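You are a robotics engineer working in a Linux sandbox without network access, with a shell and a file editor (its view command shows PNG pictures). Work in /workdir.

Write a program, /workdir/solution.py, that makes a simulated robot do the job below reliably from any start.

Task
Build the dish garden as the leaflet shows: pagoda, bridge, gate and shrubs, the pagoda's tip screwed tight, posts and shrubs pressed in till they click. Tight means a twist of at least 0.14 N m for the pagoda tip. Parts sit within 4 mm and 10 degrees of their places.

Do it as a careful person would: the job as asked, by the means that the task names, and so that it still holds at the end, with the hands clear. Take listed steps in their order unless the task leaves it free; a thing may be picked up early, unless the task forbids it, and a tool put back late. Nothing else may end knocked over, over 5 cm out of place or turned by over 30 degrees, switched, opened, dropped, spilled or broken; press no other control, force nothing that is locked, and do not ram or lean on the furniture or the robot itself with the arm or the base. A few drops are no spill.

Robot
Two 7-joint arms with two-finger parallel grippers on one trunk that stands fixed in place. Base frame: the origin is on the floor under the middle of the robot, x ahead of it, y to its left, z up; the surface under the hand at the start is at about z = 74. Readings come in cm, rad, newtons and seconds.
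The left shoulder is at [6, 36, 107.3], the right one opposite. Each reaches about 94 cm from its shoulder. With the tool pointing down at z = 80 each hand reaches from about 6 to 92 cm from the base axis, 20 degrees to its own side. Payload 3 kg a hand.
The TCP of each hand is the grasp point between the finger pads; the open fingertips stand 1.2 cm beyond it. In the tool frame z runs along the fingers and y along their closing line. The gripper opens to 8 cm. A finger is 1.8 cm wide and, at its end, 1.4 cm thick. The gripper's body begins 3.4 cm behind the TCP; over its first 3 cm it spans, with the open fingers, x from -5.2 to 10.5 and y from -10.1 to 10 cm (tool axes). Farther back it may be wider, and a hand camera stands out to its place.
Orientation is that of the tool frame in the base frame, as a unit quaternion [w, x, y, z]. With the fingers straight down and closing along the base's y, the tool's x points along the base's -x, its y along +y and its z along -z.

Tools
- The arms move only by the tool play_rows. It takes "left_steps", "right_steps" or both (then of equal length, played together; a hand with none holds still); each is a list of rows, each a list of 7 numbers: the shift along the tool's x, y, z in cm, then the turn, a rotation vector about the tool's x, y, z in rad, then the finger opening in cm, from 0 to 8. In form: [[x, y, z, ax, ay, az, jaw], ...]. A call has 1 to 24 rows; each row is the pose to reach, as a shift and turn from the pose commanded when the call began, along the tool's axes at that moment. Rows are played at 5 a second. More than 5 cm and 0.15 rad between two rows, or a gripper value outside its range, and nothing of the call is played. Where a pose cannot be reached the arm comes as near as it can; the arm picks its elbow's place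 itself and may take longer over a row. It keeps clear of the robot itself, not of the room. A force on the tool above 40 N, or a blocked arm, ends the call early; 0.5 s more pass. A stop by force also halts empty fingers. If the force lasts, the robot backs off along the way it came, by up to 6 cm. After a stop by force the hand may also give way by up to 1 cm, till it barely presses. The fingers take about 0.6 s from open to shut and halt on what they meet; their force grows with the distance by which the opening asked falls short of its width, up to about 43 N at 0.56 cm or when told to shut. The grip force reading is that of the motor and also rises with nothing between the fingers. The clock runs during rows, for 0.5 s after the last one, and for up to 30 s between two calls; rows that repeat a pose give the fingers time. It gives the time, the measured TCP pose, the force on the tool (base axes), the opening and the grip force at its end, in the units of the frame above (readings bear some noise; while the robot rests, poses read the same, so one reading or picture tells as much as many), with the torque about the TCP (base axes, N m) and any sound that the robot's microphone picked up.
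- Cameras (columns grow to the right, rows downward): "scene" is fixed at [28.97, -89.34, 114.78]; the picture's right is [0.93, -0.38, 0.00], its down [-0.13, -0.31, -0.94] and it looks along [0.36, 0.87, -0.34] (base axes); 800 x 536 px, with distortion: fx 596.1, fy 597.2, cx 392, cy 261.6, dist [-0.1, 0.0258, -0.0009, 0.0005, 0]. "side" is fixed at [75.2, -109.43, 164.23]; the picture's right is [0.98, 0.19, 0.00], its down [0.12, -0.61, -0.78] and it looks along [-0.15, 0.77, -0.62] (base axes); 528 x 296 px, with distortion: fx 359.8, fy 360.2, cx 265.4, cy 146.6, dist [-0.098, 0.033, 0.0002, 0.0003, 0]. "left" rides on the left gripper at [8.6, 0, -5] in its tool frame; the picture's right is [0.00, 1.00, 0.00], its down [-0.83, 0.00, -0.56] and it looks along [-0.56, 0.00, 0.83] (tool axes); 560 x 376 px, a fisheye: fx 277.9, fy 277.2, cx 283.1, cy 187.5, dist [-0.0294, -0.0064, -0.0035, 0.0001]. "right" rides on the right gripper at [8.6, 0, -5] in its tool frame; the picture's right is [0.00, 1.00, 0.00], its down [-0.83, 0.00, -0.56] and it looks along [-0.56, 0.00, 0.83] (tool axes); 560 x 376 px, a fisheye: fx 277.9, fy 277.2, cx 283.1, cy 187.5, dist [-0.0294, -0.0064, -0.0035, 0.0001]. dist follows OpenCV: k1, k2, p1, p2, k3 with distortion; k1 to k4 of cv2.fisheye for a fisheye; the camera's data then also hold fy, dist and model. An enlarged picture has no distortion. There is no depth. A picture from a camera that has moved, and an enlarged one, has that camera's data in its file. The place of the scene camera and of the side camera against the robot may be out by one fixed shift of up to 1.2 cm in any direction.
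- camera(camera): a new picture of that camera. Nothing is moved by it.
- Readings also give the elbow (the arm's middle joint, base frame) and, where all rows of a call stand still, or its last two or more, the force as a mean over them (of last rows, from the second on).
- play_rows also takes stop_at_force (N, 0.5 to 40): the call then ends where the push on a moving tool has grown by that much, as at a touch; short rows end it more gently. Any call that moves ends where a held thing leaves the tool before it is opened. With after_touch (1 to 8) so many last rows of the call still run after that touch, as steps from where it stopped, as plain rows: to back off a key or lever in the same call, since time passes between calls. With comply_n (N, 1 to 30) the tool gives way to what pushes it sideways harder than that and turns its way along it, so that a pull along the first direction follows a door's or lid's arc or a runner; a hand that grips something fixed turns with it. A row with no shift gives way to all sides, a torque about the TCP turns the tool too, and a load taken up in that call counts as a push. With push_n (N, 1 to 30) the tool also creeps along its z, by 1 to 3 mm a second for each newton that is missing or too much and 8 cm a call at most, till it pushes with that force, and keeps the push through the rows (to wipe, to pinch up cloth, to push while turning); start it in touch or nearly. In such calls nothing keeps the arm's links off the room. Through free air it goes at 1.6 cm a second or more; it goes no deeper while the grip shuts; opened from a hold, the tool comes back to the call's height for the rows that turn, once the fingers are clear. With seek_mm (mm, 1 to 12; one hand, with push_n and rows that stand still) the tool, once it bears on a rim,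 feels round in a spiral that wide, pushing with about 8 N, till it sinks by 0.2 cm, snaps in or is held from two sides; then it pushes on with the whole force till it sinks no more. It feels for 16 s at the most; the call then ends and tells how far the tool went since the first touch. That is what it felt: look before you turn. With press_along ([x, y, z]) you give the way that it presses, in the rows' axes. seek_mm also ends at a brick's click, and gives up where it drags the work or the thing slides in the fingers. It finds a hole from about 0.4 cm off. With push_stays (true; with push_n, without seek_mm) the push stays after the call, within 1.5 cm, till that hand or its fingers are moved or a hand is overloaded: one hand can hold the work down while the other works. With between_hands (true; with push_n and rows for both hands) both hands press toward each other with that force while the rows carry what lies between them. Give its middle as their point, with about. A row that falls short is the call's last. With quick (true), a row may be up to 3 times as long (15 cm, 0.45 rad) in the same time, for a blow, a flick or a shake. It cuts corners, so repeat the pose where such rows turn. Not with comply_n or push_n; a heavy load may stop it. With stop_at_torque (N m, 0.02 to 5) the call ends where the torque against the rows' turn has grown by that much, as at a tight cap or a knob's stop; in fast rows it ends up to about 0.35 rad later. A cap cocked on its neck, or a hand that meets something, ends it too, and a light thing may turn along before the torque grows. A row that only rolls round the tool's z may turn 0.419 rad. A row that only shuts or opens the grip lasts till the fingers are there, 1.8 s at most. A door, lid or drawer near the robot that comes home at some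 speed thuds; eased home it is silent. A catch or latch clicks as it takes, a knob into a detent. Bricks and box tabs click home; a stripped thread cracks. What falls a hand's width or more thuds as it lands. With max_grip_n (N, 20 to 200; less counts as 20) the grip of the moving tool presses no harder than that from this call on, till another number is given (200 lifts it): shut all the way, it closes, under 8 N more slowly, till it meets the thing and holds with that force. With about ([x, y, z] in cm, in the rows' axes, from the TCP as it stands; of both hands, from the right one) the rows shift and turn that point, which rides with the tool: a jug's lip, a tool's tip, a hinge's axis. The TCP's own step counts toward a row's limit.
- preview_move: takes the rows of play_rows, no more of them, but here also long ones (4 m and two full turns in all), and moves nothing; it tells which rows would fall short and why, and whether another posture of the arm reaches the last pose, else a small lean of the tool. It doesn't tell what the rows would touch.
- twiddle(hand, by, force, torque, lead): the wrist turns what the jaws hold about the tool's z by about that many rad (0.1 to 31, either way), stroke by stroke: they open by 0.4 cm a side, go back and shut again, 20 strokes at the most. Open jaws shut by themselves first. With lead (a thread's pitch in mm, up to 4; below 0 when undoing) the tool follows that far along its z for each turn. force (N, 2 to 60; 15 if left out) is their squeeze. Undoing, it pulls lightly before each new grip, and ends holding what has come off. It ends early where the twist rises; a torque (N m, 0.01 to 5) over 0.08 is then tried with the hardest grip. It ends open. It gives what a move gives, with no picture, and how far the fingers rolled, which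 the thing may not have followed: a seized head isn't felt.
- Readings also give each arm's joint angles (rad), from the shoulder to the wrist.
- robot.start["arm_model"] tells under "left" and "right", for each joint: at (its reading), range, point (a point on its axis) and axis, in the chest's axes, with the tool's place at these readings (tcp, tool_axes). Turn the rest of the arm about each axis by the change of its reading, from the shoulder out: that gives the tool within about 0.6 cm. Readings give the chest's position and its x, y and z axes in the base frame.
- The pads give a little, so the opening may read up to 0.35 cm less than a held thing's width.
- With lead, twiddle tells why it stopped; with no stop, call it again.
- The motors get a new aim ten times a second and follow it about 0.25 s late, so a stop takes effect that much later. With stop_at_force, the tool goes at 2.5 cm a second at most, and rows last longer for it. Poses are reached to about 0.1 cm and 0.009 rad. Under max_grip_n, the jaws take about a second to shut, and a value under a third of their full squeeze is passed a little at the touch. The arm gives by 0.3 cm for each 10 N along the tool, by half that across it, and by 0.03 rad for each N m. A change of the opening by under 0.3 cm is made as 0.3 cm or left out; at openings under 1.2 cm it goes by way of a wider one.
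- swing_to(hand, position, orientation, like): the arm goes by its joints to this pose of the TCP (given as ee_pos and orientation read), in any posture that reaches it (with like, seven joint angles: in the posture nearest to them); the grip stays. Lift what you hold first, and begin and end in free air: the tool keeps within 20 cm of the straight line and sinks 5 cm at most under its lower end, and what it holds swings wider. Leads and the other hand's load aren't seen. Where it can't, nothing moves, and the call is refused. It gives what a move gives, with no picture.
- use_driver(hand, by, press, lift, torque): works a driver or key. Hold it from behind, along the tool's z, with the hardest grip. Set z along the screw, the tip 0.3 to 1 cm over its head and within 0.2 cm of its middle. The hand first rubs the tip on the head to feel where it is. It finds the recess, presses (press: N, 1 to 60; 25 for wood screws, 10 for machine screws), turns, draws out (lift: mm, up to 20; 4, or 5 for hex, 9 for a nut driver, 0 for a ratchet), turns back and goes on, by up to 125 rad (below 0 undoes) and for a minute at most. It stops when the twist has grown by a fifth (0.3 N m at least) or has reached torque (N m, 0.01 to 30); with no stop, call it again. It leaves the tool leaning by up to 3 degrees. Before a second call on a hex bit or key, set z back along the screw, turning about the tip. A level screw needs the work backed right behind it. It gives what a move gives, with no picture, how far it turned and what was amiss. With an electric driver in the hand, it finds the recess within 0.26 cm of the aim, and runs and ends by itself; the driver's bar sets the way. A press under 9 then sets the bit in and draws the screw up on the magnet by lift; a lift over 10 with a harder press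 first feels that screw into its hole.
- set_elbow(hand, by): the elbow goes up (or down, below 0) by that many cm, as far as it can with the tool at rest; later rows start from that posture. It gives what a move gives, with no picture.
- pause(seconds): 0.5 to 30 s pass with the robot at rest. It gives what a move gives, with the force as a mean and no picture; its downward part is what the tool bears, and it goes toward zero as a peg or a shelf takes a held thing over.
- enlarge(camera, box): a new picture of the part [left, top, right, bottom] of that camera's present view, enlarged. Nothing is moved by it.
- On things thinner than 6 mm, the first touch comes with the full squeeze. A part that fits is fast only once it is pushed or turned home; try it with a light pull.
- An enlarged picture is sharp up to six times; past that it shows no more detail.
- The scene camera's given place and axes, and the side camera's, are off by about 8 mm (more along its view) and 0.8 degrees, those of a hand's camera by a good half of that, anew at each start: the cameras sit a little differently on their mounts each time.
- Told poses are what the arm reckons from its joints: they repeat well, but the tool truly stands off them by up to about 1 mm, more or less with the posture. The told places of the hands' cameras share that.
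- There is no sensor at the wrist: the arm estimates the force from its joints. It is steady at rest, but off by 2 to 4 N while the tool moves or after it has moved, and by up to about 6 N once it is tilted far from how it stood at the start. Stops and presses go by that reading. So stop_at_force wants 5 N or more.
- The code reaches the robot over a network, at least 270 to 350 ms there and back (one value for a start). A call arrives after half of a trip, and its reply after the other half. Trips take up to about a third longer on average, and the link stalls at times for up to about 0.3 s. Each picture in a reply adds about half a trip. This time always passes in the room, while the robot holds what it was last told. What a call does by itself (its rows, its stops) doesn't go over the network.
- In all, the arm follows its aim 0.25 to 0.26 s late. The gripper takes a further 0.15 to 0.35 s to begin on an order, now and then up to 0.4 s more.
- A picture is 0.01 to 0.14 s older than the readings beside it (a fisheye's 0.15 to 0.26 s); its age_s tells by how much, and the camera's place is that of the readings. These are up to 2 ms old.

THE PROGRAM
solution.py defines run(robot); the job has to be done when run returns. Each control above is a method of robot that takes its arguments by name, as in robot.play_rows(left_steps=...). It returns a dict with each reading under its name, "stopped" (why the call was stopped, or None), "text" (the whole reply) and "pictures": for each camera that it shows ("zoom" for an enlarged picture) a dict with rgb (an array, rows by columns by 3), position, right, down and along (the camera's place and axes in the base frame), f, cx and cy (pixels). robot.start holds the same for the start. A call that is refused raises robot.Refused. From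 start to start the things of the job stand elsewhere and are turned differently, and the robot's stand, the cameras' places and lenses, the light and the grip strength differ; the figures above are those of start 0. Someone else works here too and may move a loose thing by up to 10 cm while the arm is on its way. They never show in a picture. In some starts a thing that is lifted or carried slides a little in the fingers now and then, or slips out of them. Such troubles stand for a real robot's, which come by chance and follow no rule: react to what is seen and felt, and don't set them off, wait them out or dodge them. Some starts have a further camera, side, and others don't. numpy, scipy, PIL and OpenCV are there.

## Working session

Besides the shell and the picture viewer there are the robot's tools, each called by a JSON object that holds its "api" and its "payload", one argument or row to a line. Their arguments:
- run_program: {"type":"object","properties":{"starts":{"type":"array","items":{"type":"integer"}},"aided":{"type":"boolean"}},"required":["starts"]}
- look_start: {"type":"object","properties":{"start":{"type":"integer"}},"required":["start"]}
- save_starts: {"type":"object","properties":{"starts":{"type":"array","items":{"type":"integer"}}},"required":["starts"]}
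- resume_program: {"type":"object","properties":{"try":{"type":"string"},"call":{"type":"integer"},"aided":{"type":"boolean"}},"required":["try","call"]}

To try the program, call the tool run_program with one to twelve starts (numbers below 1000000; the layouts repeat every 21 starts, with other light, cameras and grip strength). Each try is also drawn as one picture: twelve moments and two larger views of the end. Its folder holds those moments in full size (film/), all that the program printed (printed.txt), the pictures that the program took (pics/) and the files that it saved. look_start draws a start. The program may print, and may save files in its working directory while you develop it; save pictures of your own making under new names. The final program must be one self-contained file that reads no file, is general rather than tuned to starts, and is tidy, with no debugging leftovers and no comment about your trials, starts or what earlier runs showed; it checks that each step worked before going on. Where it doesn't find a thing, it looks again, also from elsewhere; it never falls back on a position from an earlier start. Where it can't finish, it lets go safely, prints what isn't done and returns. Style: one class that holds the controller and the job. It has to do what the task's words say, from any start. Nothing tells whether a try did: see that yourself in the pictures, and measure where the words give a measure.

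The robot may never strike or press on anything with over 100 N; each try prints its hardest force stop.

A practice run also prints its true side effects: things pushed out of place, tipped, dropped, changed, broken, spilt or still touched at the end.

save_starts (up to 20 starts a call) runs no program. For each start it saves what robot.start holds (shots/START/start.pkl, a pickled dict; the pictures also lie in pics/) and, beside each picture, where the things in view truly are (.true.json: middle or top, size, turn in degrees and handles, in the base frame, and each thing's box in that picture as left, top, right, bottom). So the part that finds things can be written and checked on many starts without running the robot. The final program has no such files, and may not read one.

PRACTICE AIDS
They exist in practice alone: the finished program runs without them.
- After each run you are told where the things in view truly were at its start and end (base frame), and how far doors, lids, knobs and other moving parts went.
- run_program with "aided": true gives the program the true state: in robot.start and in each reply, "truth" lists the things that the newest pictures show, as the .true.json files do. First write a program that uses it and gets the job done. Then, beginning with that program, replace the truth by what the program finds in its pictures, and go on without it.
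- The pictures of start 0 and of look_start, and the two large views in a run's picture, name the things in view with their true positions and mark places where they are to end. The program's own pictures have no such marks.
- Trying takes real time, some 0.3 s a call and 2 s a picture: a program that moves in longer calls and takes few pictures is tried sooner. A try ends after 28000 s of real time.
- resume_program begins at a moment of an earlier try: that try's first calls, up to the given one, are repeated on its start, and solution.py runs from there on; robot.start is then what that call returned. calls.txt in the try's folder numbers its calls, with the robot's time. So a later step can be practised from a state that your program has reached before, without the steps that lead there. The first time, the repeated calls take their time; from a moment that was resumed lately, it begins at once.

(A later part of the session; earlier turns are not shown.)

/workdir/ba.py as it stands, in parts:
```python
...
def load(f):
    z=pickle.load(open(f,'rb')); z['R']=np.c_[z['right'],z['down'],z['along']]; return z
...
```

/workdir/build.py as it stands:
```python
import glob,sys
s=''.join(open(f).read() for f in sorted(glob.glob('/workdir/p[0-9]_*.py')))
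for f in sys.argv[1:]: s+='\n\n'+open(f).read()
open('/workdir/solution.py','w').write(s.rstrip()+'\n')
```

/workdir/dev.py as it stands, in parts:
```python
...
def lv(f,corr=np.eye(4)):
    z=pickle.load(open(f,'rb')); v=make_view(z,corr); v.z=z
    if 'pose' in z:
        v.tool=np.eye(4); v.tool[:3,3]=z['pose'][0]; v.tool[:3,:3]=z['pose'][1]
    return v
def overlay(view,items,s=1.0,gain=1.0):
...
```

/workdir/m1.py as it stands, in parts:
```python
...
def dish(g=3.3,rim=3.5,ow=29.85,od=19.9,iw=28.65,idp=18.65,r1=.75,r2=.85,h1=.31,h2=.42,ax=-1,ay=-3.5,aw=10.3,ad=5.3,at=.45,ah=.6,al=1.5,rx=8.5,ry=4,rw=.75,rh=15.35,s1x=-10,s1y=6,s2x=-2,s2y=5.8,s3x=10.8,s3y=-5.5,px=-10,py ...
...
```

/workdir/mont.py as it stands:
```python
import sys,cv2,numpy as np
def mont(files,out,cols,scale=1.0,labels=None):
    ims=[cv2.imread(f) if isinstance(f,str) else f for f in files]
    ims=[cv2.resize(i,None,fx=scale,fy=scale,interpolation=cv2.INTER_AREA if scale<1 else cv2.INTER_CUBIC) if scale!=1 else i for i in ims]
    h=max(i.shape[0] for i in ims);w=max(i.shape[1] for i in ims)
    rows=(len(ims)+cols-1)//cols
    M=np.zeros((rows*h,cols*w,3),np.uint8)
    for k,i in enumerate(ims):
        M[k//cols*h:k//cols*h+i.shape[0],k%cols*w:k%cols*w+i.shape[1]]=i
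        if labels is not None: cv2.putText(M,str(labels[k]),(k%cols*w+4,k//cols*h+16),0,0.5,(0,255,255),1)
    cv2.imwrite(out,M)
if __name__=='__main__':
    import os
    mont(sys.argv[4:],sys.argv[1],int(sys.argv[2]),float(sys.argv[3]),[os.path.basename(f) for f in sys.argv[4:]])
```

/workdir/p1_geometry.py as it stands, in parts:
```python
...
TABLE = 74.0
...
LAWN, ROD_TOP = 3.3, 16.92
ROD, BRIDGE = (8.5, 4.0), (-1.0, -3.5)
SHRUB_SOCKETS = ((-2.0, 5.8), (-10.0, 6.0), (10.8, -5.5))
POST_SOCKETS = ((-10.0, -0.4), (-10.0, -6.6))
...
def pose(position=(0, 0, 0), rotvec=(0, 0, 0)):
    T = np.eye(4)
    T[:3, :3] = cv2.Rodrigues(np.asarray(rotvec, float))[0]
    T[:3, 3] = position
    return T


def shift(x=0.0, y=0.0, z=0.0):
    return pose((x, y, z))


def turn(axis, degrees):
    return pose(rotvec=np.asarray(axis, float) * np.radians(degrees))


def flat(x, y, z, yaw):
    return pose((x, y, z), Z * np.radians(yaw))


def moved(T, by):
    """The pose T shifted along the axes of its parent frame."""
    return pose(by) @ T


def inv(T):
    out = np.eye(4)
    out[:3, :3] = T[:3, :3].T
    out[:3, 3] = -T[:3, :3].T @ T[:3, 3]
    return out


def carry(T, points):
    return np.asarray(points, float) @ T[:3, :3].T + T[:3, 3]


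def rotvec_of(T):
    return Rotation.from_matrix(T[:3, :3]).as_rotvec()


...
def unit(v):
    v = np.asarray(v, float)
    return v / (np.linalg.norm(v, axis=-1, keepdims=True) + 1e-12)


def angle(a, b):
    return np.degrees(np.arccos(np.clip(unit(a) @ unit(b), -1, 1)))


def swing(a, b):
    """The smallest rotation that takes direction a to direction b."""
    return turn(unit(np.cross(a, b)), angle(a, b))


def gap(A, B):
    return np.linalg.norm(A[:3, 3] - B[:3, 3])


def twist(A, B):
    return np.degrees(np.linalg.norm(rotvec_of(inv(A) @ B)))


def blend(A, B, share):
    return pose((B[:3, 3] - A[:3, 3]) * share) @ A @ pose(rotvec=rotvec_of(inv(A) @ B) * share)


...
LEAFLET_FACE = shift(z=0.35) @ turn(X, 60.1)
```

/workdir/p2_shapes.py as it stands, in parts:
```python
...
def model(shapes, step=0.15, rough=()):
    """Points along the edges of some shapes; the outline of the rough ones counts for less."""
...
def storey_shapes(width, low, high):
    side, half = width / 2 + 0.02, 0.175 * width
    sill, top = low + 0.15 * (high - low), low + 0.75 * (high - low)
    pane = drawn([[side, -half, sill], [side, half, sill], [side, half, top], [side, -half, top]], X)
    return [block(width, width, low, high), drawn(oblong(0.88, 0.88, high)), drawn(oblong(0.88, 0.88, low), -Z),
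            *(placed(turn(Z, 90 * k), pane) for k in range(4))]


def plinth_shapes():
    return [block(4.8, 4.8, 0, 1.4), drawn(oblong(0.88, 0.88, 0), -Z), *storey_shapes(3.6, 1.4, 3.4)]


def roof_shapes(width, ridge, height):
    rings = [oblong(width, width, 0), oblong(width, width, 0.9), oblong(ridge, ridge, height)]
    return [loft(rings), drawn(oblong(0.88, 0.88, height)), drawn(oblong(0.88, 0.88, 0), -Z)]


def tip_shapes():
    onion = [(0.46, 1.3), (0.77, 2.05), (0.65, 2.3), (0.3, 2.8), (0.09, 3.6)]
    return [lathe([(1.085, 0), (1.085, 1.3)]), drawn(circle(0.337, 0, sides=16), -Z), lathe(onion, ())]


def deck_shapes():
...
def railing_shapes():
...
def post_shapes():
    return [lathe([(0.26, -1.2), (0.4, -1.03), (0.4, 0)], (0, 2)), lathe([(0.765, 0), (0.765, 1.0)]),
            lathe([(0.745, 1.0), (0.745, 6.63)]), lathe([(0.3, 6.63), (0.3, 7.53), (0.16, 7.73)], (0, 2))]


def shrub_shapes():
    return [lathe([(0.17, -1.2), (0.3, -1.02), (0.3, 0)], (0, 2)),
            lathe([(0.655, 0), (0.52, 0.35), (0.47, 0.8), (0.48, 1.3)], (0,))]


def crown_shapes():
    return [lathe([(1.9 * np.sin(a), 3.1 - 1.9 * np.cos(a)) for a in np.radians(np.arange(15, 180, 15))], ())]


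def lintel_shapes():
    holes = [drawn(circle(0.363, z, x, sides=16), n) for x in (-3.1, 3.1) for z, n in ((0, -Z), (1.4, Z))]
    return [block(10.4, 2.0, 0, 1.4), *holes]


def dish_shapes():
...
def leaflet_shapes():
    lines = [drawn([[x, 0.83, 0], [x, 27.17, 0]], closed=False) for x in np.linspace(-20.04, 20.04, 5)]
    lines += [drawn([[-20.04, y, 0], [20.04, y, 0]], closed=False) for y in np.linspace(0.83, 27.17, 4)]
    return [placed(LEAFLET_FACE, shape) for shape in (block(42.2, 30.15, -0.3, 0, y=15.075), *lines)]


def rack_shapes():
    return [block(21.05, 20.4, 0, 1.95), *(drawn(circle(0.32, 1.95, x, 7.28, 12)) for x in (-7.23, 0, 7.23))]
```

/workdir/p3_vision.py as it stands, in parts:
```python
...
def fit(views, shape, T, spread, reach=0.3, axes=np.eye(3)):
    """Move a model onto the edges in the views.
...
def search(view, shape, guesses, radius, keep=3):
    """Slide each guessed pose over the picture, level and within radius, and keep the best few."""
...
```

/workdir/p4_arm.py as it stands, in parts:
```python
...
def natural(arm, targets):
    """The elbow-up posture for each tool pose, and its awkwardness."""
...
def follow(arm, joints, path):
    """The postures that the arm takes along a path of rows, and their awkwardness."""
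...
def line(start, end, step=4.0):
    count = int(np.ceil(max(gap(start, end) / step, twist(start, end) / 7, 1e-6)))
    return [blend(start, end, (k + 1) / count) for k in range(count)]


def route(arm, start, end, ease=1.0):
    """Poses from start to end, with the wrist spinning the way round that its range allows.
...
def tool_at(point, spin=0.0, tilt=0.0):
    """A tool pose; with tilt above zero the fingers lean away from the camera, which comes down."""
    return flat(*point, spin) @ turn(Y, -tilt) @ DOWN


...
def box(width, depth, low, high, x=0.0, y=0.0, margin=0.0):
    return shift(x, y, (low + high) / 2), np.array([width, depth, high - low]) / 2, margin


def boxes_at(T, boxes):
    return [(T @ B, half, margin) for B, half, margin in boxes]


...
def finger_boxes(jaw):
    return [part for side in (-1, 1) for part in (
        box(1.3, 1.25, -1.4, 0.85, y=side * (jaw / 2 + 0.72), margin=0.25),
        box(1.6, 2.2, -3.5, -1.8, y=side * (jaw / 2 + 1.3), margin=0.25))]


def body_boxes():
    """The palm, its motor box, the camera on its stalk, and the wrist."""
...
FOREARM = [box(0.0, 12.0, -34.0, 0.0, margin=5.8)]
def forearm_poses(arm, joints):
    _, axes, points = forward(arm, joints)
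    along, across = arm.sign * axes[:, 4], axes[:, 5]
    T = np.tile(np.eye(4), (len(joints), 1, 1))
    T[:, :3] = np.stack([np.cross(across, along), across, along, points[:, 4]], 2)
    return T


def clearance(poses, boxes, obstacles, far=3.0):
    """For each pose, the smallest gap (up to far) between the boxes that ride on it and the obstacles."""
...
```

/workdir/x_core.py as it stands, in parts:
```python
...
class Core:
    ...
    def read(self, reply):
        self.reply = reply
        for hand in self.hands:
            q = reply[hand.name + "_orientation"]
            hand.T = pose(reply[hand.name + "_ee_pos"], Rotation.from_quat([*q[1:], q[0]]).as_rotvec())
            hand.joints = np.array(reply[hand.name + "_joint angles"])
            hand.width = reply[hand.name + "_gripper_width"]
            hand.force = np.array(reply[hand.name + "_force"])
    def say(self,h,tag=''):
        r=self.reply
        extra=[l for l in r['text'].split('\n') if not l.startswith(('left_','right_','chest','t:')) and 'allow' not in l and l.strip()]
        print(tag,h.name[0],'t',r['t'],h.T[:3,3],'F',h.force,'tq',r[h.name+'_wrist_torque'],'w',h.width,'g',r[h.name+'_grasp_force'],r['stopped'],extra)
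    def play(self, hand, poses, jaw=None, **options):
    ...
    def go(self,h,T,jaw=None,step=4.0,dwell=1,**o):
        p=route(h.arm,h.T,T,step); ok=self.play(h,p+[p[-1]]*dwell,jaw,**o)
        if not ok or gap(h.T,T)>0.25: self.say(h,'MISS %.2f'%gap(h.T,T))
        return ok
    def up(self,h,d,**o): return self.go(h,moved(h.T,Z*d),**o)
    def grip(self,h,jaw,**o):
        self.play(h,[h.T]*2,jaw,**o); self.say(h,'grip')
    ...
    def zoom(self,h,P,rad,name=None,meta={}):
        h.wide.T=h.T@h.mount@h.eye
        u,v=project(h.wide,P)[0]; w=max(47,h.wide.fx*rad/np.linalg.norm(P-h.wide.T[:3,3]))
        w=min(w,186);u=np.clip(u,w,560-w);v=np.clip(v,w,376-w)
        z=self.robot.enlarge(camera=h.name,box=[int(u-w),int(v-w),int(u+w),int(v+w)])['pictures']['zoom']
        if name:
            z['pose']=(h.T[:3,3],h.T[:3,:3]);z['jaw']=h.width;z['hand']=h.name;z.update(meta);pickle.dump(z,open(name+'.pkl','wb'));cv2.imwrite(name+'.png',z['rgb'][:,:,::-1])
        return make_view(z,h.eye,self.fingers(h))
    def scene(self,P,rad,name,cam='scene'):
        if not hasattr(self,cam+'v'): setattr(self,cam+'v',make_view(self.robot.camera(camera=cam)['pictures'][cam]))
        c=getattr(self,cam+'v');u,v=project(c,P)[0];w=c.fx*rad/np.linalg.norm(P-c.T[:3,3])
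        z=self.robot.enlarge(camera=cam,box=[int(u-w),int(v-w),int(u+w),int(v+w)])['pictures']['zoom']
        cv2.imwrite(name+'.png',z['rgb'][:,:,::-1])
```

```bash
cd /workdir; cat > p5_kinds.py <<'E'
# ------------------------------------------------------------------------------------ parts

def make_kind(shapes, boxes, width, height, turns, rough=()):
    """width: across the fingers; height: of the grasp above the part's foot; turns: its symmetry."""
    return SimpleNamespace(shape=model(shapes, 0.1, rough), boxes=boxes, width=width, height=height, turns=turns,
                           round=turns > 4, radius=max(np.linalg.norm(half) for _, half, _ in boxes) + 0.6)


def storey_kind(width, height):
    return make_kind(storey_shapes(width, 0, height), [box(width, width, 0, height)], width, 1.3, 4)


def roof_kind(width, ridge, height):
    return make_kind(roof_shapes(width, ridge, height), [box(width, width, 0, 0.9), box(ridge, ridge, 0, height)],
                     width, 1.0, 4)


SHRUB = make_kind(shrub_shapes(), [box(0, 0, 3.1, 3.1, margin=1.9), box(0, 0, -0.7, 1.5, margin=0.5)], 3.8, 3.1, 24,
                  crown_shapes())
KINDS = {
    "plinth": make_kind(plinth_shapes(), [box(4.8, 4.8, 0, 1.4), box(3.6, 3.6, 1.4, 3.4)], 3.6, 3.3, 4),
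    "large roof": roof_kind(5.8, 3.6, 2.1),
    "large storey": storey_kind(3.1, 1.8),
    "medium roof": roof_kind(4.7, 2.8, 1.9),
    "small storey": storey_kind(2.3, 1.6),
    "small roof": roof_kind(3.6, 2.0, 1.7),
    "tip": make_kind(tip_shapes(), [box(2.0, 2.0, 0, 1.3), box(1.2, 1.2, 1.3, 3.6)], 2.2, 1.45, 12),
    "deck": make_kind(deck_shapes(), [box(10, 5, 0, 1.5), box(6, 5, 0, 2.4)], 5.0, 1.6, 2),
    "railing": make_kind(railing_shapes(), [box(8.1, 0.5, 1.6, 4.1), box(4.6, 0.5, 0, 1.6)], 0.5, 3.2, 2),
    "red shrub": SHRUB,
    "green shrub": SHRUB,
    "post": make_kind(post_shapes(), [box(1.5, 1.5, 0, 6.63), box(0.6, 0.6, -1.2, 7.73)], 1.5, 4.9, 24),
    "lintel": make_kind(lintel_shapes(), [box(10.4, 2.0, 0, 1.4)], 2.0, 1.0, 2),
}
DISH, RACK, LEAFLET = model(dish_shapes(), 0.2), model(rack_shapes(), 0.4), model(leaflet_shapes(), 0.8)
TILTS = (0, 15, -15, 28, -28, 37, -42, -48, -53)


def leaflet_steps():
    """Each step: the part, its seat in the dish's frame, and from how far above it is threaded on."""
    stack = (("plinth", 3.3), ("large roof", 6.65), ("large storey", 8.75), ("medium roof", 10.55),
             ("small storey", 12.45), ("small roof", 14.05), ("tip", 15.75))
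    steps = [(name, shift(*ROD, z), ROD_TOP - z) for name, z in stack]
    steps.append(("deck", shift(*BRIDGE, LAWN), 0.65))
    steps += [("railing", shift(BRIDGE[0], BRIDGE[1] + y, LAWN + 0.9), 1.5) for y in (1.7, -1.7)]
    steps += [(name, shift(*spot, LAWN), 1.2)
              for name, spot in zip(("red shrub", "green shrub", "green shrub"), SHRUB_SOCKETS)]
    steps += [("post", shift(*spot, LAWN), 1.2) for spot in POST_SOCKETS]
    steps.append(("lintel", flat(*np.mean(POST_SOCKETS, 0), LAWN + 6.63, 90), 1.1))
    return [SimpleNamespace(name=name, seat=seat, entry=entry) for name, seat, entry in steps]


def grasps(kind, T):
    """Tool poses, in the part's frame, in which level jaws close on the part as it lies."""
    if kind.round and abs(T[2, 2]) < 0.8:
        closings = [unit(np.cross(Z, T[:3, 2]))]
    else:
        closings = [(T @ turn(Z, a))[:3, 1] for a in range(0, 180, 360 // kind.turns)]
    point = carry(T, Z * kind.height)
    out = []
    for closing, side, tilt in itertools.product(closings, (-90, 90), TILTS):
        lowest = TABLE + 0.15 + 1.15 * np.cos(np.radians(tilt)) + 0.88 * abs(np.sin(np.radians(tilt)))
        if abs(closing[2]) < 0.2:
            spin = np.degrees(np.arctan2(closing[1], closing[0])) + side
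            out.append(inv(T) @ tool_at((*point[:2], max(point[2], lowest)), spin, tilt))
    return out


def alike(kind, T):
    """The poses that look the same as T."""
    return [T @ turn(Z, a) for a in range(0, 360, 360 // kind.turns)]


E
cat > x_g.py <<'E'
import pickle,time
np.set_printoptions(suppress=True,precision=3,linewidth=200)
class Setback(Exception): pass
class G(Core):
    def setup(self):
        self.dish=flat(68.55,-2.35,74,-91); self.leaflet=flat(86,-3,74,-90); self.rack=flat(66.7,33.65,74,-97)
        def lying(c,yaw,tilt,h):
            T=flat(*c,yaw)@turn(Y,tilt); return T@shift(z=-h)
        L=[('plinth',flat(64.4,-32.6,74,146)),('large roof',flat(90.1,-35.1,74,176)),('large storey',flat(75.7,-33.7,74,-83)),('medium roof',flat(45,-28.3,74,-12)),('small storey',flat(40.7,-6.8,74,-167)),('small roof',flat(69,-45.3,74,-165)),
           ('deck',flat(47.7,-20.8,74,177)),('lintel',flat(49.7,-.1,74,74)),('railing',flat(66,28.2,75.95,-7)),('railing',flat(67.4,39.1,75.95,-7)),('post',flat(59.5,32.5,75.95,0)),('post',flat(60.3,38.5,75.95,0))]+EXTRA
        self.things=[SimpleNamespace(name=n,kind=KINDS[n],T=T,done=False) for n,T in L]
        for h in self.hands: h.load=None
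    def obstacles(self,hand,skip=None):
        out=[box(300,300,TABLE-20,TABLE),box(300,10,TABLE,150,y=66)]
        out+=boxes_at(self.dish,[box(30,20,0,3.5),box(.74,.74,LAWN,ROD_TOP,*ROD)])
        out+=boxes_at(self.leaflet@LEAFLET_FACE,[box(42.2,30.2,-.3,0,y=15.1,margin=.7)])+boxes_at(self.leaflet,[box(300,10,0,80,y=24)])
        out+=boxes_at(self.rack,[box(21.05,20.4,0,1.95)])
        for t in self.things:
            if t is not skip and t is not hand.load: out+=boxes_at(t.T,t.kind.boxes)
        other=self.left if hand is self.right else self.right
        return out+boxes_at(other.T,body_boxes()+finger_boxes(other.jaw))
    def rate(self,hand,poses,jaw,skip,rise):
        poses=np.array(poses);obs=self.obstacles(hand,skip);cost=np.zeros(len(poses))
        for lift in (0,rise,rise/2):
            i=np.flatnonzero(np.isfinite(cost))
            if not len(i): break
            P=shift(z=lift)@poses[i]
            room=np.minimum(clearance(P,body_boxes(),obs),4*clearance(P,finger_boxes(jaw),obs,.5))
            cost[i]=np.maximum(cost[i],np.where(room>.1,np.maximum(0,1-room),np.inf))
        for lift in (0,rise):
            i=np.flatnonzero(np.isfinite(cost))
            if not len(i): break
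            j,c=natural(hand.arm,shift(z=lift)@poses[i])
            room=clearance(forearm_poses(hand.arm,j),FOREARM,obs)
            cost[i]+=np.where(room>0,c/2+np.maximum(0,1.5-room)/3,np.inf)
        return cost
    def jaw_for(self,thing): return min(8,thing.kind.width+1.5)
    def options(self,thing,T,goals,rise,allow=lambda g:True):
        out=[];gs=[g for g in grasps(thing.kind,T) if allow(g)];jaw=self.jaw_for(thing)
        for hand in self.hands:
            c=self.rate(hand,[T@g for g in gs],jaw,thing,5)
            ok=[(g,x) for g,x in zip(gs,c) if np.isfinite(x)]
            if not ok: continue
            d=self.rate(hand,[Q@g for g,_ in ok for Q in goals],jaw,thing,rise).reshape(len(ok),-1)
            out+=[(x+e.min()+0.005*angle(g[:3,2],-Z),hand,g,goals[e.argmin()]) for (g,x),e in zip(ok,d) if np.isfinite(e.min())]
        return sorted(out,key=lambda o:o[0])
    def travel(self,hand,target,then=(),jaw=None):
        obs=self.obstacles(hand);boxes=body_boxes()+finger_boxes(max(hand.jaw,jaw or 0) if not hand.load else hand.width)
        if hand.load: boxes+=boxes_at(hand.grasp,hand.load.kind.boxes)
        limit=natural(hand.arm,[(list(then) or [target])[-1]])[1][0]+0.7
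        need=min(1.5,clearance([hand.T,target],boxes,obs).min()-.1)
        top=max(hand.T[2,3],target[2,3]);low=min(hand.T[2,3],target[2,3])
        for z in [low]+[z for z in (top,top+4,top+9,top+15,top+22,top+30) if z<112 or z==top]:
            A,B=(moved(T,Z*max(0,z-T[2,3])) for T in (hand.T,target))
            for ease in (1,.5,.25):
                mid=route(hand.arm,A,B,ease)
                path=(line(hand.T,A) if gap(hand.T,A)>.01 else [])+mid+(line(B,target) if gap(B,target)>.01 else [])
                dense=[blend(a,b,s) for a,b in zip([hand.T]+path,path) for s in (1/3,2/3,1)]
                if clearance(dense,boxes,obs).min()<need: continue
                j,c=follow(hand.arm,hand.joints,path+list(then))
                if np.isfinite(c).all() and c[-1]<limit and clearance(forearm_poses(hand.arm,j),FOREARM,obs).min()>0:
                    ok=self.play(hand,path+[target],jaw);print('  travel',hand.name,'z',round(z,1),ease,len(path),hand.joints,'dq',np.abs(j[len(path)-1]-hand.joints).max().round(2))
                    if not ok: raise Setback('travel')
                    return
        print('  swing',hand.name,target[:3,3])
        self.play(hand,line(hand.T,moved(hand.T,Z*max(0,104-hand.T[2,3]))),jaw)
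        B=moved(target,Z*max(0,104-target[2,3]));j,c=natural(hand.arm,[B])
        q=Rotation.from_matrix(B[:3,:3]).as_quat()
        self.read(self.robot.swing_to(hand=hand.name,position=B[:3,3].tolist(),orientation=[q[3],*q[:3]],like=j[0].tolist()));self.say(hand,'swung %s %s'%(c,j[0]-hand.joints))
        self.play(hand,line(hand.T,target)+[target])
    def park(self,hand):
        P=tool_at((40,-40*hand.arm.sign,104))
        if gap(hand.T,P)>1: self.travel(hand,moved(P,Z*0))
    def look(self,hand,thing,T,spread,reach,name):
        k=thing.kind;v=self.zoom(hand,carry(T,k.shape.middle),k.radius+.8,name,{'T':T,'kind':thing.name})
        P,s=fit([v],k.shape,T,spread,reach);d=inv(T)@P
        print('  look',name,P[:3,3],'d',P[:3,3]-T[:3,3],np.degrees(T[:3,:3]@rotvec_of(d)),round(float(s),2));return P
    def pick(self,hand,thing,g,tag,force=25,spread=(1,1,.001,.001,.001,10)):
        self.park(self.left if hand is self.right else self.right)
        P=thing.T@g;self.travel(hand,moved(P,Z*5),line(moved(P,Z*5),P),self.jaw_for(thing))
        T=self.look(hand,thing,thing.T,spread,.5,tag+'_a');thing.T=T
        g=min(grasps(thing.kind,T),key=lambda a:twist(T@a,P));P=T@g
        self.go(hand,moved(P,Z*2.5));self.go(hand,P,step=.3,stop_at_force=8);self.say(hand,'down %s'%(hand.T[:3,3]-P[:3,3]))
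        self.grip(hand,0,max_grip_n=force);hand.load=thing;hand.grasp=inv(hand.T)@T
        self.scene(T[:3,3]+Z*2,8,tag+'_s0')
        self.up(hand,5,step=1.5);self.say(hand,'lift')
        self.inhand(hand,tag+'_b')
    def inhand(self,hand,tag,spread=(.3,.3,.3,8,8,8)):
        hand.grasp=inv(hand.T)@self.look(hand,hand.load,hand.T@hand.grasp,spread,.3,tag)
    def bring(self,hand,Q,rise):
        k=hand.load.kind;P=min((A@inv(hand.grasp) for A in alike(k,Q)),key=lambda A:twist(A,Q@self.g0))
        self.travel(hand,moved(P,Z*(rise+1.5)),line(moved(P,Z*(rise+1.5)),P));return P
    def settle(self,hand,T):
        for k in range(4):
            self.go(hand,T,step=1,dwell=2)
            if gap(hand.T,T)<.03: break
        print('  settle',k,hand.T[:3,3]-T[:3,3])
    def release(self,hand,tag):
        t=hand.load;t.T=hand.T@hand.grasp;self.grip(hand,self.jaw_for(t));hand.load=None
        self.up(hand,3,step=1);t.T=self.look(hand,t,t.T,(.3,.3,.3,8,8,8),.3,tag+'_d');print('  in dish',(inv(self.dish)@t.T)[:3,3],np.degrees(rotvec_of(inv(self.dish)@t.T)))
    def thing(self,name): return next(t for t in self.things if t.name==name and not t.done)
E
python3 - <<'E'
from dev import *
import re
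for f in ['m2.py','m3.py','m4.py']:
    s=open(f).read()
    print(f); print('\n'.join(l[:260] for l in s.split('\n') if re.search('tip|shrub|rail|rack|leaf',l) and 'flat(' in l))
E
```

```text
m2.py

m3.py
    do(V('railing','left'),railing,flat(66,28.2,76,-97),(2,2,.01,2,2,5),step=.1,n=3)
    do(V('red_shrub','left'),shrub,None,(2,2,1,20,20,20),step=.08,alt=[flat(56.6,41.1,76.3,y)@turn(Y,-98)@shift(z=-2) for y in range(-70,-30,5)],n=1)
    do(V('green_shrub','left'),shrub,None,(2,2,1,20,20,20),step=.08,alt=[flat(90.1,25,75.9,y)@turn(Y,-90)@shift(z=-2) for y in range(0,360,10)],n=1)
    T=do(V('rack','left'),rack,flat(66.7,33.65,74,-97),step=.4,n=1)
    do([lv('runs/004_start0/S_pagoda_tip.pkl')],tip,None,(2,2,2,20,20,20),step=.08,alt=[flat(71.7,-24.6,75.1,y)@turn(Y,90)@shift(z=-1.8) for y in range(-20,20,10)],fix=('H',))
m4.py
```

```bash
cd /workdir; sed -i 's/75.95,-7)/75.95,-97)/g' x_g.py; ls runs/007_start0/*.pkl | tr '\n' ' ' | sed 's/runs.007_start0.//g'; cat > t1.py <<'E'
from dev import *
eye=pickle.load(open('eye0.pkl','rb'));ims=[];out=[]
for n,k,h,c,t,hh in(('red_shrub','red shrub','left',(56.6,41.1,76.3),-98,2),('green_shrub','green shrub','left',(90.1,25,75.9),-90,2),('pagoda_tip','tip','right',(72.2,-23.3,75.1),90,1.8)):
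    V=[lv(f,eye[h]) for f in sorted(glob.glob(f'runs/007_start0/{n}_*.pkl'))];m=KINDS[k].shape
    G=search(V[0],m,[flat(*c,y)@turn(Y,t)@shift(z=-hh) for y in range(0,360,10)],1.0)
    T,s=max((fit(V,m,g,(1,1,.5,15,15,15),.5) for g in G),key=lambda r:r[1]);print(n,T[:3,3],T[:3,2],s)
    ims+=[overlay(v,[(m,T)],.7,1.3) for v in V[:3]];out.append((k,T.tolist()))
mont(ims,'v/a.png',3)
open('x_const.py','a').write('EXTRA=[(k,np.array(T)) for k,T in %r]\n'%out)
E
python3 t1.py
```

```text
DL_0.pkl DL_1.pkl DL_2.pkl DL_3.pkl Fleft_4.pkl Fleft_4_-1.pkl Fleft_4_1.pkl Fleft_8.pkl Fleft_8_-1.pkl Fleft_8_1.pkl Fright_4.pkl Fright_4_-1.pkl Fright_4_1.pkl Fright_8.pkl Fright_8_-1.pkl Fright_8_1.pkl bridge_deck_0.pkl bridge_deck_1.pkl bridge_deck_2.pkl bridge_deck_3.pkl gate_lintel_0.pkl gate_lintel_1.pkl gate_lintel_2.pkl gate_lintel_3.pkl green_shrub_0.pkl green_shrub_1.pkl green_shrub_2.pkl large_roof_0.pkl large_roof_1.pkl large_roof_2.pkl large_storey_0.pkl large_storey_1.pkl large_storey_2.pkl large_storey_3.pkl medium_roof_0.pkl medium_roof_1.pkl medium_roof_2.pkl medium_roof_3.pkl pagoda_plinth_0.pkl pagoda_plinth_1.pkl pagoda_plinth_2.pkl pagoda_plinth_3.pkl pagoda_tip_0.pkl pagoda_tip_1.pkl pagoda_tip_2.pkl pagoda_tip_3.pkl post_0.pkl post_1.pkl post_2.pkl rack_0.pkl rack_1.pkl railing_0.pkl railing_1.pkl railing_2.pkl railing_3.pkl red_shrub_0.pkl red_shrub_1.pkl red_shrub_2.pkl small_roof_0.pkl small_roof_1.pkl small_roof_2.pkl small_roof_3.pkl small_storey_0.pkl small_storey_1.pkl small_storey_2.pkl small_storey_3.pkl red_shrub [57.535 39.46  76.655] [-0.52   0.84  -0.153] 0.96481556
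green_shrub [88.191 24.433 75.893] [0.96  0.279 0.018] 0.9732674
pagoda_tip [ 70.455 -23.341  75.101] [1.    0.017 0.007] 0.8900269
```

View /workdir/v/a.png

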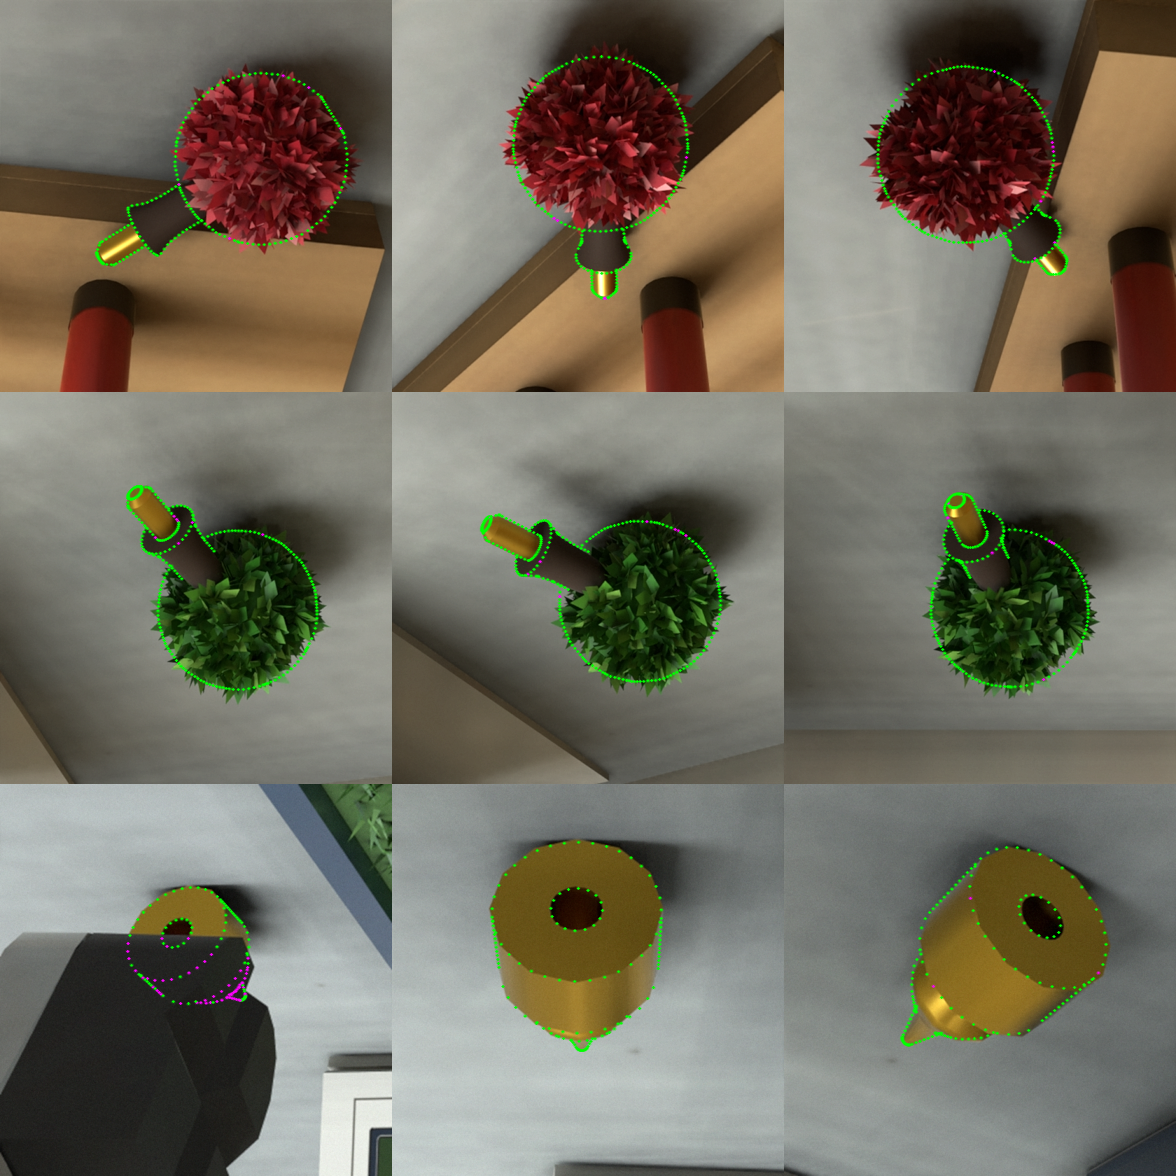

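View /workdir/start0/pics/000_left.png

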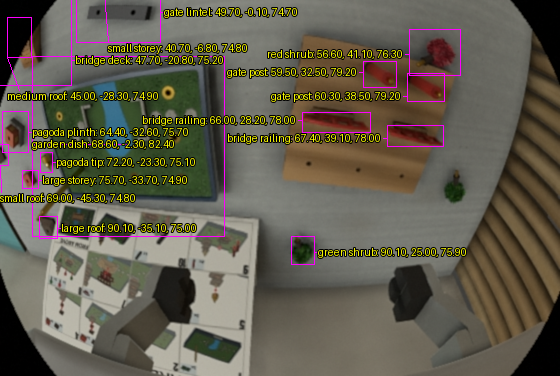

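```bash
cd /workdir; cat >> x_g.py <<'E'
    def spots(self,hand,thing,near,count):
        S=np.array([shift(x,y,TABLE) for x in range(40,80,4) for y in range(-44,45,4)])
        room=clearance(S,[box(0,0,3,3,margin=0)],[b for b in self.obstacles(hand,thing)[1:]],12)
        score=np.where(room>thing.kind.radius+2,0.6*room-0.1*np.linalg.norm(S[:,:2,3]-near[:2],axis=1),-np.inf)
        out=[]
        for i in np.argsort(-score):
            if np.isfinite(score[i]) and all(gap(S[i],o)>7 for o in out): out.append(S[i])
        return out[:count]
    def staged(self,thing,goals,rise,rest,allow=lambda g:True):
        """rest: pose of the part resting at the origin"""
        jaw=self.jaw_for(thing);t0=time.time()
        R=[S@turn(Z,a)@rest for S in self.spots(self.left,thing,(thing.T[:3,3]+goals[0][:3,3])/2,10) for a in range(0,360,30)]
        gs=[g for g in grasps(thing.kind,R[0]) if allow(g)];second=np.full(len(R),np.inf)
        for hand in self.hands:
            c=self.rate(hand,[Q@g for g in gs for Q in goals],jaw,thing,rise).reshape(len(gs),-1).min(1)
            for i in np.argsort(c)[:6]:
                if np.isfinite(c[i]): second=np.minimum(second,c[i]+self.rate(hand,[A@gs[i] for A in R],jaw,thing,5))
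        best=(np.inf,);gs=grasps(thing.kind,thing.T);ok=np.flatnonzero(np.isfinite(second))
        for hand in self.hands:
            c=self.rate(hand,[thing.T@g for g in gs],jaw,thing,5)+[.005*angle((thing.T@g)[:3,2],-Z) for g in gs]
            for i in np.argsort(c)[:8]:
                if np.isfinite(c[i]) and len(ok):
                    tot=c[i]+second[ok]+self.rate(hand,[R[k]@gs[i] for k in ok],jaw,thing,5)
                    if tot.min()<best[0]: best=(tot.min(),hand,gs[i],R[ok[tot.argmin()]])
        print('staged',best[0],time.time()-t0);return best
    def put(self,hand,Q,tag):
        P=Q@inv(hand.grasp);self.travel(hand,moved(P,Z*4),line(moved(P,Z*4),P));self.go(hand,moved(P,Z*.6))
        self.go(hand,moved(P,-Z*.3),step=.08,stop_at_force=5);self.say(hand,'put %s'%(hand.T[:3,3]-P[:3,3]));self.scene(Q[:3,3]+Z*2,8,tag+'_put')
        self.release(hand,tag)
    def seat(self,step): return self.dish@step.seat
    def take(self,step,tag,thing=None,allow=lambda g:True,**k):
        t=thing or self.thing(step.name);t0=time.time();O=self.options(t,t.T,alike(t.kind,self.seat(step)),step.entry+2,allow)
        print('==',step.name,len(O),'options',round(time.time()-t0,2),[(round(c,2),h.name,round(angle(g[:3,2],-Z))) for c,h,g,Q in O[:3]])
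        c,h,g,Q=O[0];self.g0=g;self.pick(h,t,g,tag,**k);return h,t,Q
    def lower(self,h,d,step,F,tag):
        z=h.T[2,3];self.go(h,moved(h.T,-Z*d),step=step,stop_at_force=F,dwell=2);self.say(h,'%s %.2f/%.2f'%(tag,z-h.T[2,3],d))
    def over(self,h,Q,step,tag,gapz=.5):
        self.bring(h,Q,step.entry);self.inhand(h,tag+'_c')
        Q=min(alike(h.load.kind,Q),key=lambda A:twist(A,h.T@h.grasp))
        if h.load.kind.round: Q=pose(Q[:3,3])@pose(-(h.T@h.grasp)[:3,3])@h.T@h.grasp;Q=Q@swing(Z,inv(Q)[:3,2])
        self.settle(h,moved(Q@inv(h.grasp),Z*(step.entry+gapz)));self.zoom(h,Q[:3,3]+Z*step.entry,h.load.kind.radius+2,tag+'_e',{'T':h.T@h.grasp,'kind':h.load.name});self.scene(Q[:3,3]+Z*(step.entry+1),6,tag+'_s1')
E
cat > x_b.py <<'E'
def run(robot):
    c=G(robot);c.setup();S=leaflet_steps()
    for s in S[:3]: t=c.thing(s.name);t.T=c.seat(s);t.done=True
    for i in (3,4,5):
        s=S[i];tag='p%d'%i;h,t,Q=c.take(s,tag);c.over(h,Q,s,tag)
        c.lower(h,s.entry+.5+.3,.15,5,'seat');print('seat z',(inv(c.dish)@h.T@h.grasp)[2,3]);c.release(h,tag);t.done=True
    s=S[6];t=c.thing('tip');vertical=lambda g:angle(g[:3,2],-Z)<1
    _,h,g,R=c.staged(t,alike(t.kind,c.seat(s)),3,np.eye(4),vertical)
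    print(h.name,g,R);c.pick(h,t,g,'tip1');c.put(h,R,'tip1')
    t.T=c.look(h,t,flat(*t.T[:2,3],74,0),(1,1,.001,.001,.001,.001),.5,'tip_up')
    h,t,Q=c.take(s,'tip2',allow=vertical,spread=(1,1,.001,.001,.001,.001));c.over(h,Q,s,'tip2')
    c.lower(h,1.0,.06,5,'touch');print('tip z',(inv(c.dish)@h.T@h.grasp)[2,3])
E
python3 build.py x_const.py x_core.py x_g.py x_b.py
```

```text
(no output)
```

{"api": "resume_program", "payload": {
  "try": "009_start0",
  "call": 78
}}

```text
start 0: the program crashed; ended at 143 s after 8 calls; force stops 0; side effects: none; picture: runs/011_start0/film.png
truly, at the start (base frame, cm): garden dish middle [68.6, -2.3, 82.4], turned -91.0 degrees; pagoda plinth middle [64.4, -32.6, 75.7], turned 146.0 degrees; large roof middle [90.1, -35.1, 75.0], turned 176.0 degrees; large storey middle [75.7, -33.7, 74.9], turned -83.0 degrees; medium roof middle [45.0, -28.3, 74.9], turned -12.0 degrees; small storey middle [40.7, -6.8, 74.8], turned -167.0 degrees; small roof middle [69.0, -45.3, 74.8], turned -165.0 degrees; bridge railing middle [67.4, 39.1, 78.0], turned -97.0 degrees; bridge railing middle [66.0, 28.2, 78.0], turned -97.0 degrees; bridge deck middle [47.7, -20.8, 75.2], turned 177.0 degrees; gate lintel middle [49.7, -0.1, 74.7], turned 164.0 degrees; pagoda tip middle [72.2, -23.3, 75.1], turned 1.0 degrees; gate post middle [60.3, 38.5, 79.2], turned 83.0 degrees; gate post middle [59.5, 32.5, 79.2], turned 83.0 degrees; green shrub middle [90.1, 25.0, 75.9], turned 106.0 degrees; red shrub middle [56.6, 41.1, 76.3], turned -148.0 degrees
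truly, at the end (base frame, cm): garden dish middle [68.6, -2.3, 82.4], turned -91.0 degrees; pagoda plinth middle [72.5, -10.9, 78.9], turned 89.0 degrees; large roof middle [72.4, -10.9, 81.6], turned 179.0 degrees; large storey middle [72.4, -10.9, 83.6], turned -91.0 degrees; medium roof middle [45.0, -28.3, 74.9], turned -12.0 degrees; small storey middle [40.7, -6.8, 74.8], turned -167.0 degrees; small roof middle [69.0, -45.3, 74.8], turned -165.0 degrees; bridge railing middle [67.4, 39.1, 78.0], turned -97.0 degrees; bridge railing middle [66.0, 28.2, 78.0], turned -97.0 degrees; bridge deck middle [47.7, -20.8, 75.2], turned 177.0 degrees; gate lintel middle [49.7, -0.1, 74.7], turned 164.0 degrees; pagoda tip middle [72.2, -23.3, 75.1], turned 1.0 degrees; gate post middle [60.3, 38.5, 79.2], turned 83.0 degrees; gate post middle [59.5, 32.5, 79.2], turned 83.0 degrees; green shrub middle [90.1, 25.0, 75.9], turned 106.0 degrees; red shrub middle [56.6, 41.1, 76.3], turned -148.0 degrees
== medium roof 3 options 0.1 [(np.float64(1.74), 'right', 48), (np.float64(2.05), 'right', 42), (np.float64(2.4), 'right', 53)]
  travel left z 104.0 1 2 [-0.009 -0.62  -0.108  2.74  -0.073  1.019 -0.056] dq 0.0
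  swing right [ 45.    -28.3    80.573]
swung [0.468] [-0.     0.     0.    -0.     0.004  0.    -0.005] r t 140.2 [ 44.99 -28.33 104.  ] F [2.  0.3 2.2] tq [0.0, 0.07, 0.06] w 6.2 g 0.0 None []
  look p3_a [ 44.969 -28.378  74.   ] d [-0.031 -0.078  0.   ] [-0.     0.     0.144] 0.88
Traceback (most recent call last):
  File "solution.py", line 883, in run
    s=S[i];tag='p%d'%i;h,t,Q=c.take(s,tag);c.over(h,Q,s,tag)
                             ~~~~~~^^^^^^^
  File "solution.py", line 869, in take
    c,h,g,Q=O[0];self.g0=g;self.pick(h,t,g,tag,**k);return h,t,Q
                           ~~~~~~~~~^^^^^^^^^^^^^^^
  File "solution.py", line 817, in pick
    self.go(hand,moved(P,Z*2.5));self.go(hand,P,step=.3,stop_at_force=8);self.say(hand,'down %s'%(hand.T[:3,3]-P[:3,3]))
    ~~~~~~~^^^^^^^^^^^^^^^^^^^^^
  File "solution.py", line 711, in go
    p=route(h.arm,h.T,T,step); ok=self.play(h,p+[p[-1]]*dwell,jaw,**o)
                                  ~~~~~~~~~^^^^^^^^^^^^^^^^^^^^^^^^^^^
  File "solution.py", line 706, in play
    self.read(self.robot.play_rows(**{hand.name + "_steps": rows}, **options))
              ~~~~~~~~~~~~~~~~~~~~^^^^^^^^^^^^^^^^^^^^^^^^^^^^^^^^^^^^^^^^^^^
Refused: row 1 steps farther than a row can; nothing moved
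```

```bash
cd /workdir; cat runs/011_start0/printed.txt | cut -c1-260
```

```text
== medium roof 3 options 0.1 [(np.float64(1.74), 'right', 48), (np.float64(2.05), 'right', 42), (np.float64(2.4), 'right', 53)]
  travel left z 104.0 1 2 [-0.009 -0.62  -0.108  2.74  -0.073  1.019 -0.056] dq 0.0
  swing right [ 45.    -28.3    80.573]
swung [0.468] [-0.     0.     0.    -0.     0.004  0.    -0.005] r t 140.2 [ 44.99 -28.33 104.  ] F [2.  0.3 2.2] tq [0.0, 0.07, 0.06] w 6.2 g 0.0 None []
  look p3_a [ 44.969 -28.378  74.   ] d [-0.031 -0.078  0.   ] [-0.     0.     0.144] 0.88
Traceback (most recent call last):
  File "solution.py", line 883, in run
    s=S[i];tag='p%d'%i;h,t,Q=c.take(s,tag);c.over(h,Q,s,tag)
                             ~~~~~~^^^^^^^
  File "solution.py", line 869, in take
    c,h,g,Q=O[0];self.g0=g;self.pick(h,t,g,tag,**k);return h,t,Q
                           ~~~~~~~~~^^^^^^^^^^^^^^^
  File "solution.py", line 817, in pick
    self.go(hand,moved(P,Z*2.5));self.go(hand,P,step=.3,stop_at_force=8);self.say(hand,'down %s'%(hand.T[:3,3]-P[:3,3]))
    ~~~~~~~^^^^^^^^^^^^^^^^^^^^^
  File "solution.py", line 711, in go
    p=route(h.arm,h.T,T,step); ok=self.play(h,p+[p[-1]]*dwell,jaw,**o)
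                                  ~~~~~~~~~^^^^^^^^^^^^^^^^^^^^^^^^^^^
  File "solution.py", line 706, in play
    self.read(self.robot.play_rows(**{hand.name + "_steps": rows}, **options))
              ~~~~~~~~~~~~~~~~~~~~^^^^^^^^^^^^^^^^^^^^^^^^^^^^^^^^^^^^^^^^^^^
Refused: row 1 steps farther than a row can; nothing moved
```

```bash
cd /workdir; sed -i 's/p=route(h.arm,h.T,T,step); ok/p=line(h.T,T,step); ok/' x_core.py; python3 build.py x_const.py x_core.py x_g.py x_b.py; cat runs/011_start0/calls.txt | tail -9
```

```text
77 127.6 s play_rows
78 129.2 s play_rows
79 129.5 s camera
80 129.9 s camera
81 131.6 s play_rows
82 134.0 s play_rows
83 140.2 s swing_to
84 142.4 s play_rows
85 142.7 s enlarge
```

{"api": "resume_program", "payload": {
  "try": "009_start0",
  "call": 78
}}

```text
start 0: the program crashed; ended at 253 s after 68 calls; force stops 0; side effects: none; picture: runs/012_start0/film.png
truly, at the start (base frame, cm): garden dish middle [68.6, -2.3, 82.4], turned -91.0 degrees; pagoda plinth middle [64.4, -32.6, 75.7], turned 146.0 degrees; large roof middle [90.1, -35.1, 75.0], turned 176.0 degrees; large storey middle [75.7, -33.7, 74.9], turned -83.0 degrees; medium roof middle [45.0, -28.3, 74.9], turned -12.0 degrees; small storey middle [40.7, -6.8, 74.8], turned -167.0 degrees; small roof middle [69.0, -45.3, 74.8], turned -165.0 degrees; bridge railing middle [67.4, 39.1, 78.0], turned -97.0 degrees; bridge railing middle [66.0, 28.2, 78.0], turned -97.0 degrees; bridge deck middle [47.7, -20.8, 75.2], turned 177.0 degrees; gate lintel middle [49.7, -0.1, 74.7], turned 164.0 degrees; pagoda tip middle [72.2, -23.3, 75.1], turned 1.0 degrees; gate post middle [60.3, 38.5, 79.2], turned 83.0 degrees; gate post middle [59.5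, 32.5, 79.2], turned 83.0 degrees; green shrub middle [90.1, 25.0, 75.9], turned 106.0 degrees; red shrub middle [56.6, 41.1, 76.3], turned -148.0 degrees
truly, at the end (base frame, cm): garden dish middle [68.6, -2.3, 82.4], turned -91.0 degrees; pagoda plinth middle [72.5, -10.9, 78.9], turned 89.0 degrees; large roof middle [72.4, -10.9, 81.6], turned 179.0 degrees; large storey middle [72.4, -10.9, 83.6], turned -91.0 degrees; medium roof middle [72.4, -10.9, 85.4], turned 179.0 degrees; small storey middle [48.2, -10.6, 74.8], turned -165.0 degrees; small roof middle [72.4, -10.9, 87.2], turned -91.0 degrees; bridge railing middle [67.4, 39.1, 78.0], turned -97.0 degrees; bridge railing middle [66.0, 28.2, 78.0], turned -97.0 degrees; bridge deck middle [47.7, -20.8, 75.2], turned 177.0 degrees; gate lintel middle [49.7, -0.1, 74.7], turned 164.0 degrees; pagoda tip middle [72.2, -23.3, 75.1], turned 1.0 degrees; gate post middle [60.3, 38.5, 79.2], turned 83.0 degrees; gate post middle [59.5, 32.5, 79.2], turned 83.0 degrees; green shrub middle [90.1, 25.0, 75.9], turned 106.0 degrees; red shrub middle [56.6, 41.1, 76.3], turned -148.0 degrees
s the tool got"]
seat 0.71/5.27 r t 210.0 [ 72.51 -10.9   92.38] F [-1.   1.4  1.2] tq [-0.28, 0.04, -0.02] w 0.0 g 32.8 stopped in row 8 (right hand): the force on the tool changed by as much as was asked; the commanded pose now lies on the row's line, as far along as the tool got ["stopped in row 8 (right hand): the force on the tool changed by as much as was asked; the commanded pose now lies on the row's line, as far along as the tool got"]
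seat z 16.76011726613191
grip r t 211.6 [ 72.51 -10.9   92.38] F [-0.8  1.6  0.4] tq [-0.28, 0.04, -0.02] w 3.81 g 0.1 None []
  look p4_d [ 72.785 -11.284  91.398] d [ 0.326 -0.391  0.638] [-9.564 -5.92   5.519] 0.52
  in dish [ 8.859  4.39  17.398] [ 11.866  -2.66  -84.052]
== small roof 12 options 0.11 [(np.float64(1.11), 'right', 42), (np.float64(1.18), 'right', 48), (np.float64(1.21), 'right', 42)]
  travel right z 99.3 1 23 [-0.014  1.152 -0.105  0.922 -0.141  1.766 -0.33 ] dq 0.0
  look p5_a [ 69.001 -45.329  74.   ] d [ 0.001 -0.029  0.   ] [-0.    -0.     0.197] 0.87
down [ 0.049 -0.001 -0.013] r t 225.0 [ 69.05 -45.33  75.58] F [0.6 0.6 2.1] tq [-0.06, 0.03, 0.03] w 5.12 g 0.1 None []
grip r t 227.0 [ 69.02 -45.34  75.59] F [0.7 1.  0.8] tq [-0.07, 0.06, -0.07] w 3.53 g 25.3 None []
lift r t 229.3 [ 69.02 -45.39  80.57] F [ 0.6 -0.4 -0.3] tq [0.03, 0.19, -0.1] w 3.53 g 24.9 None []
  look p5_b [ 68.932 -45.414  79.079] d [-0.069 -0.034  0.099] [ 0.046 -0.146  0.052] 0.92
  travel right z 93.9 1 21 [ 0.506  0.941  0.056  1.005 -0.654  1.641 -0.897] dq 0.01
  look p5_c [ 72.262 -10.86   92.493] d [0.042 0.018 0.033] [-0.362 -0.51  -0.475] 0.92
  settle 3 [-0.023 -0.03  -0.058]
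seat 3.70/3.67 r t 249.4 [ 72.37 -10.87  89.12] F [-0.5  0.7  1.4] tq [-0.08, -0.12, 0.0] w 3.53 g 24.3 None []
seat z 13.661458084146798
grip r t 250.8 [ 72.38 -10.87  89.13] F [-0.5  0.7  1.5] tq [-0.09, -0.15, -0.04] w 5.12 g 0.1 None []
  look p5_d [ 72.155 -10.884  87.711] d [-0.239  0.043  0.049] [3.919 7.542 0.088] 0.73
  in dish [ 8.47   3.754 13.711] [-7.743  4.245  0.249]
staged inf 0.5955665111541748
Traceback (most recent call last):
  File "solution.py", line 886, in run
    _,h,g,R=c.staged(t,alike(t.kind,c.seat(s)),3,np.eye(4),vertical)
    ^^^^^^^
ValueError: not enough values to unpack (expected 4, got 1)
```

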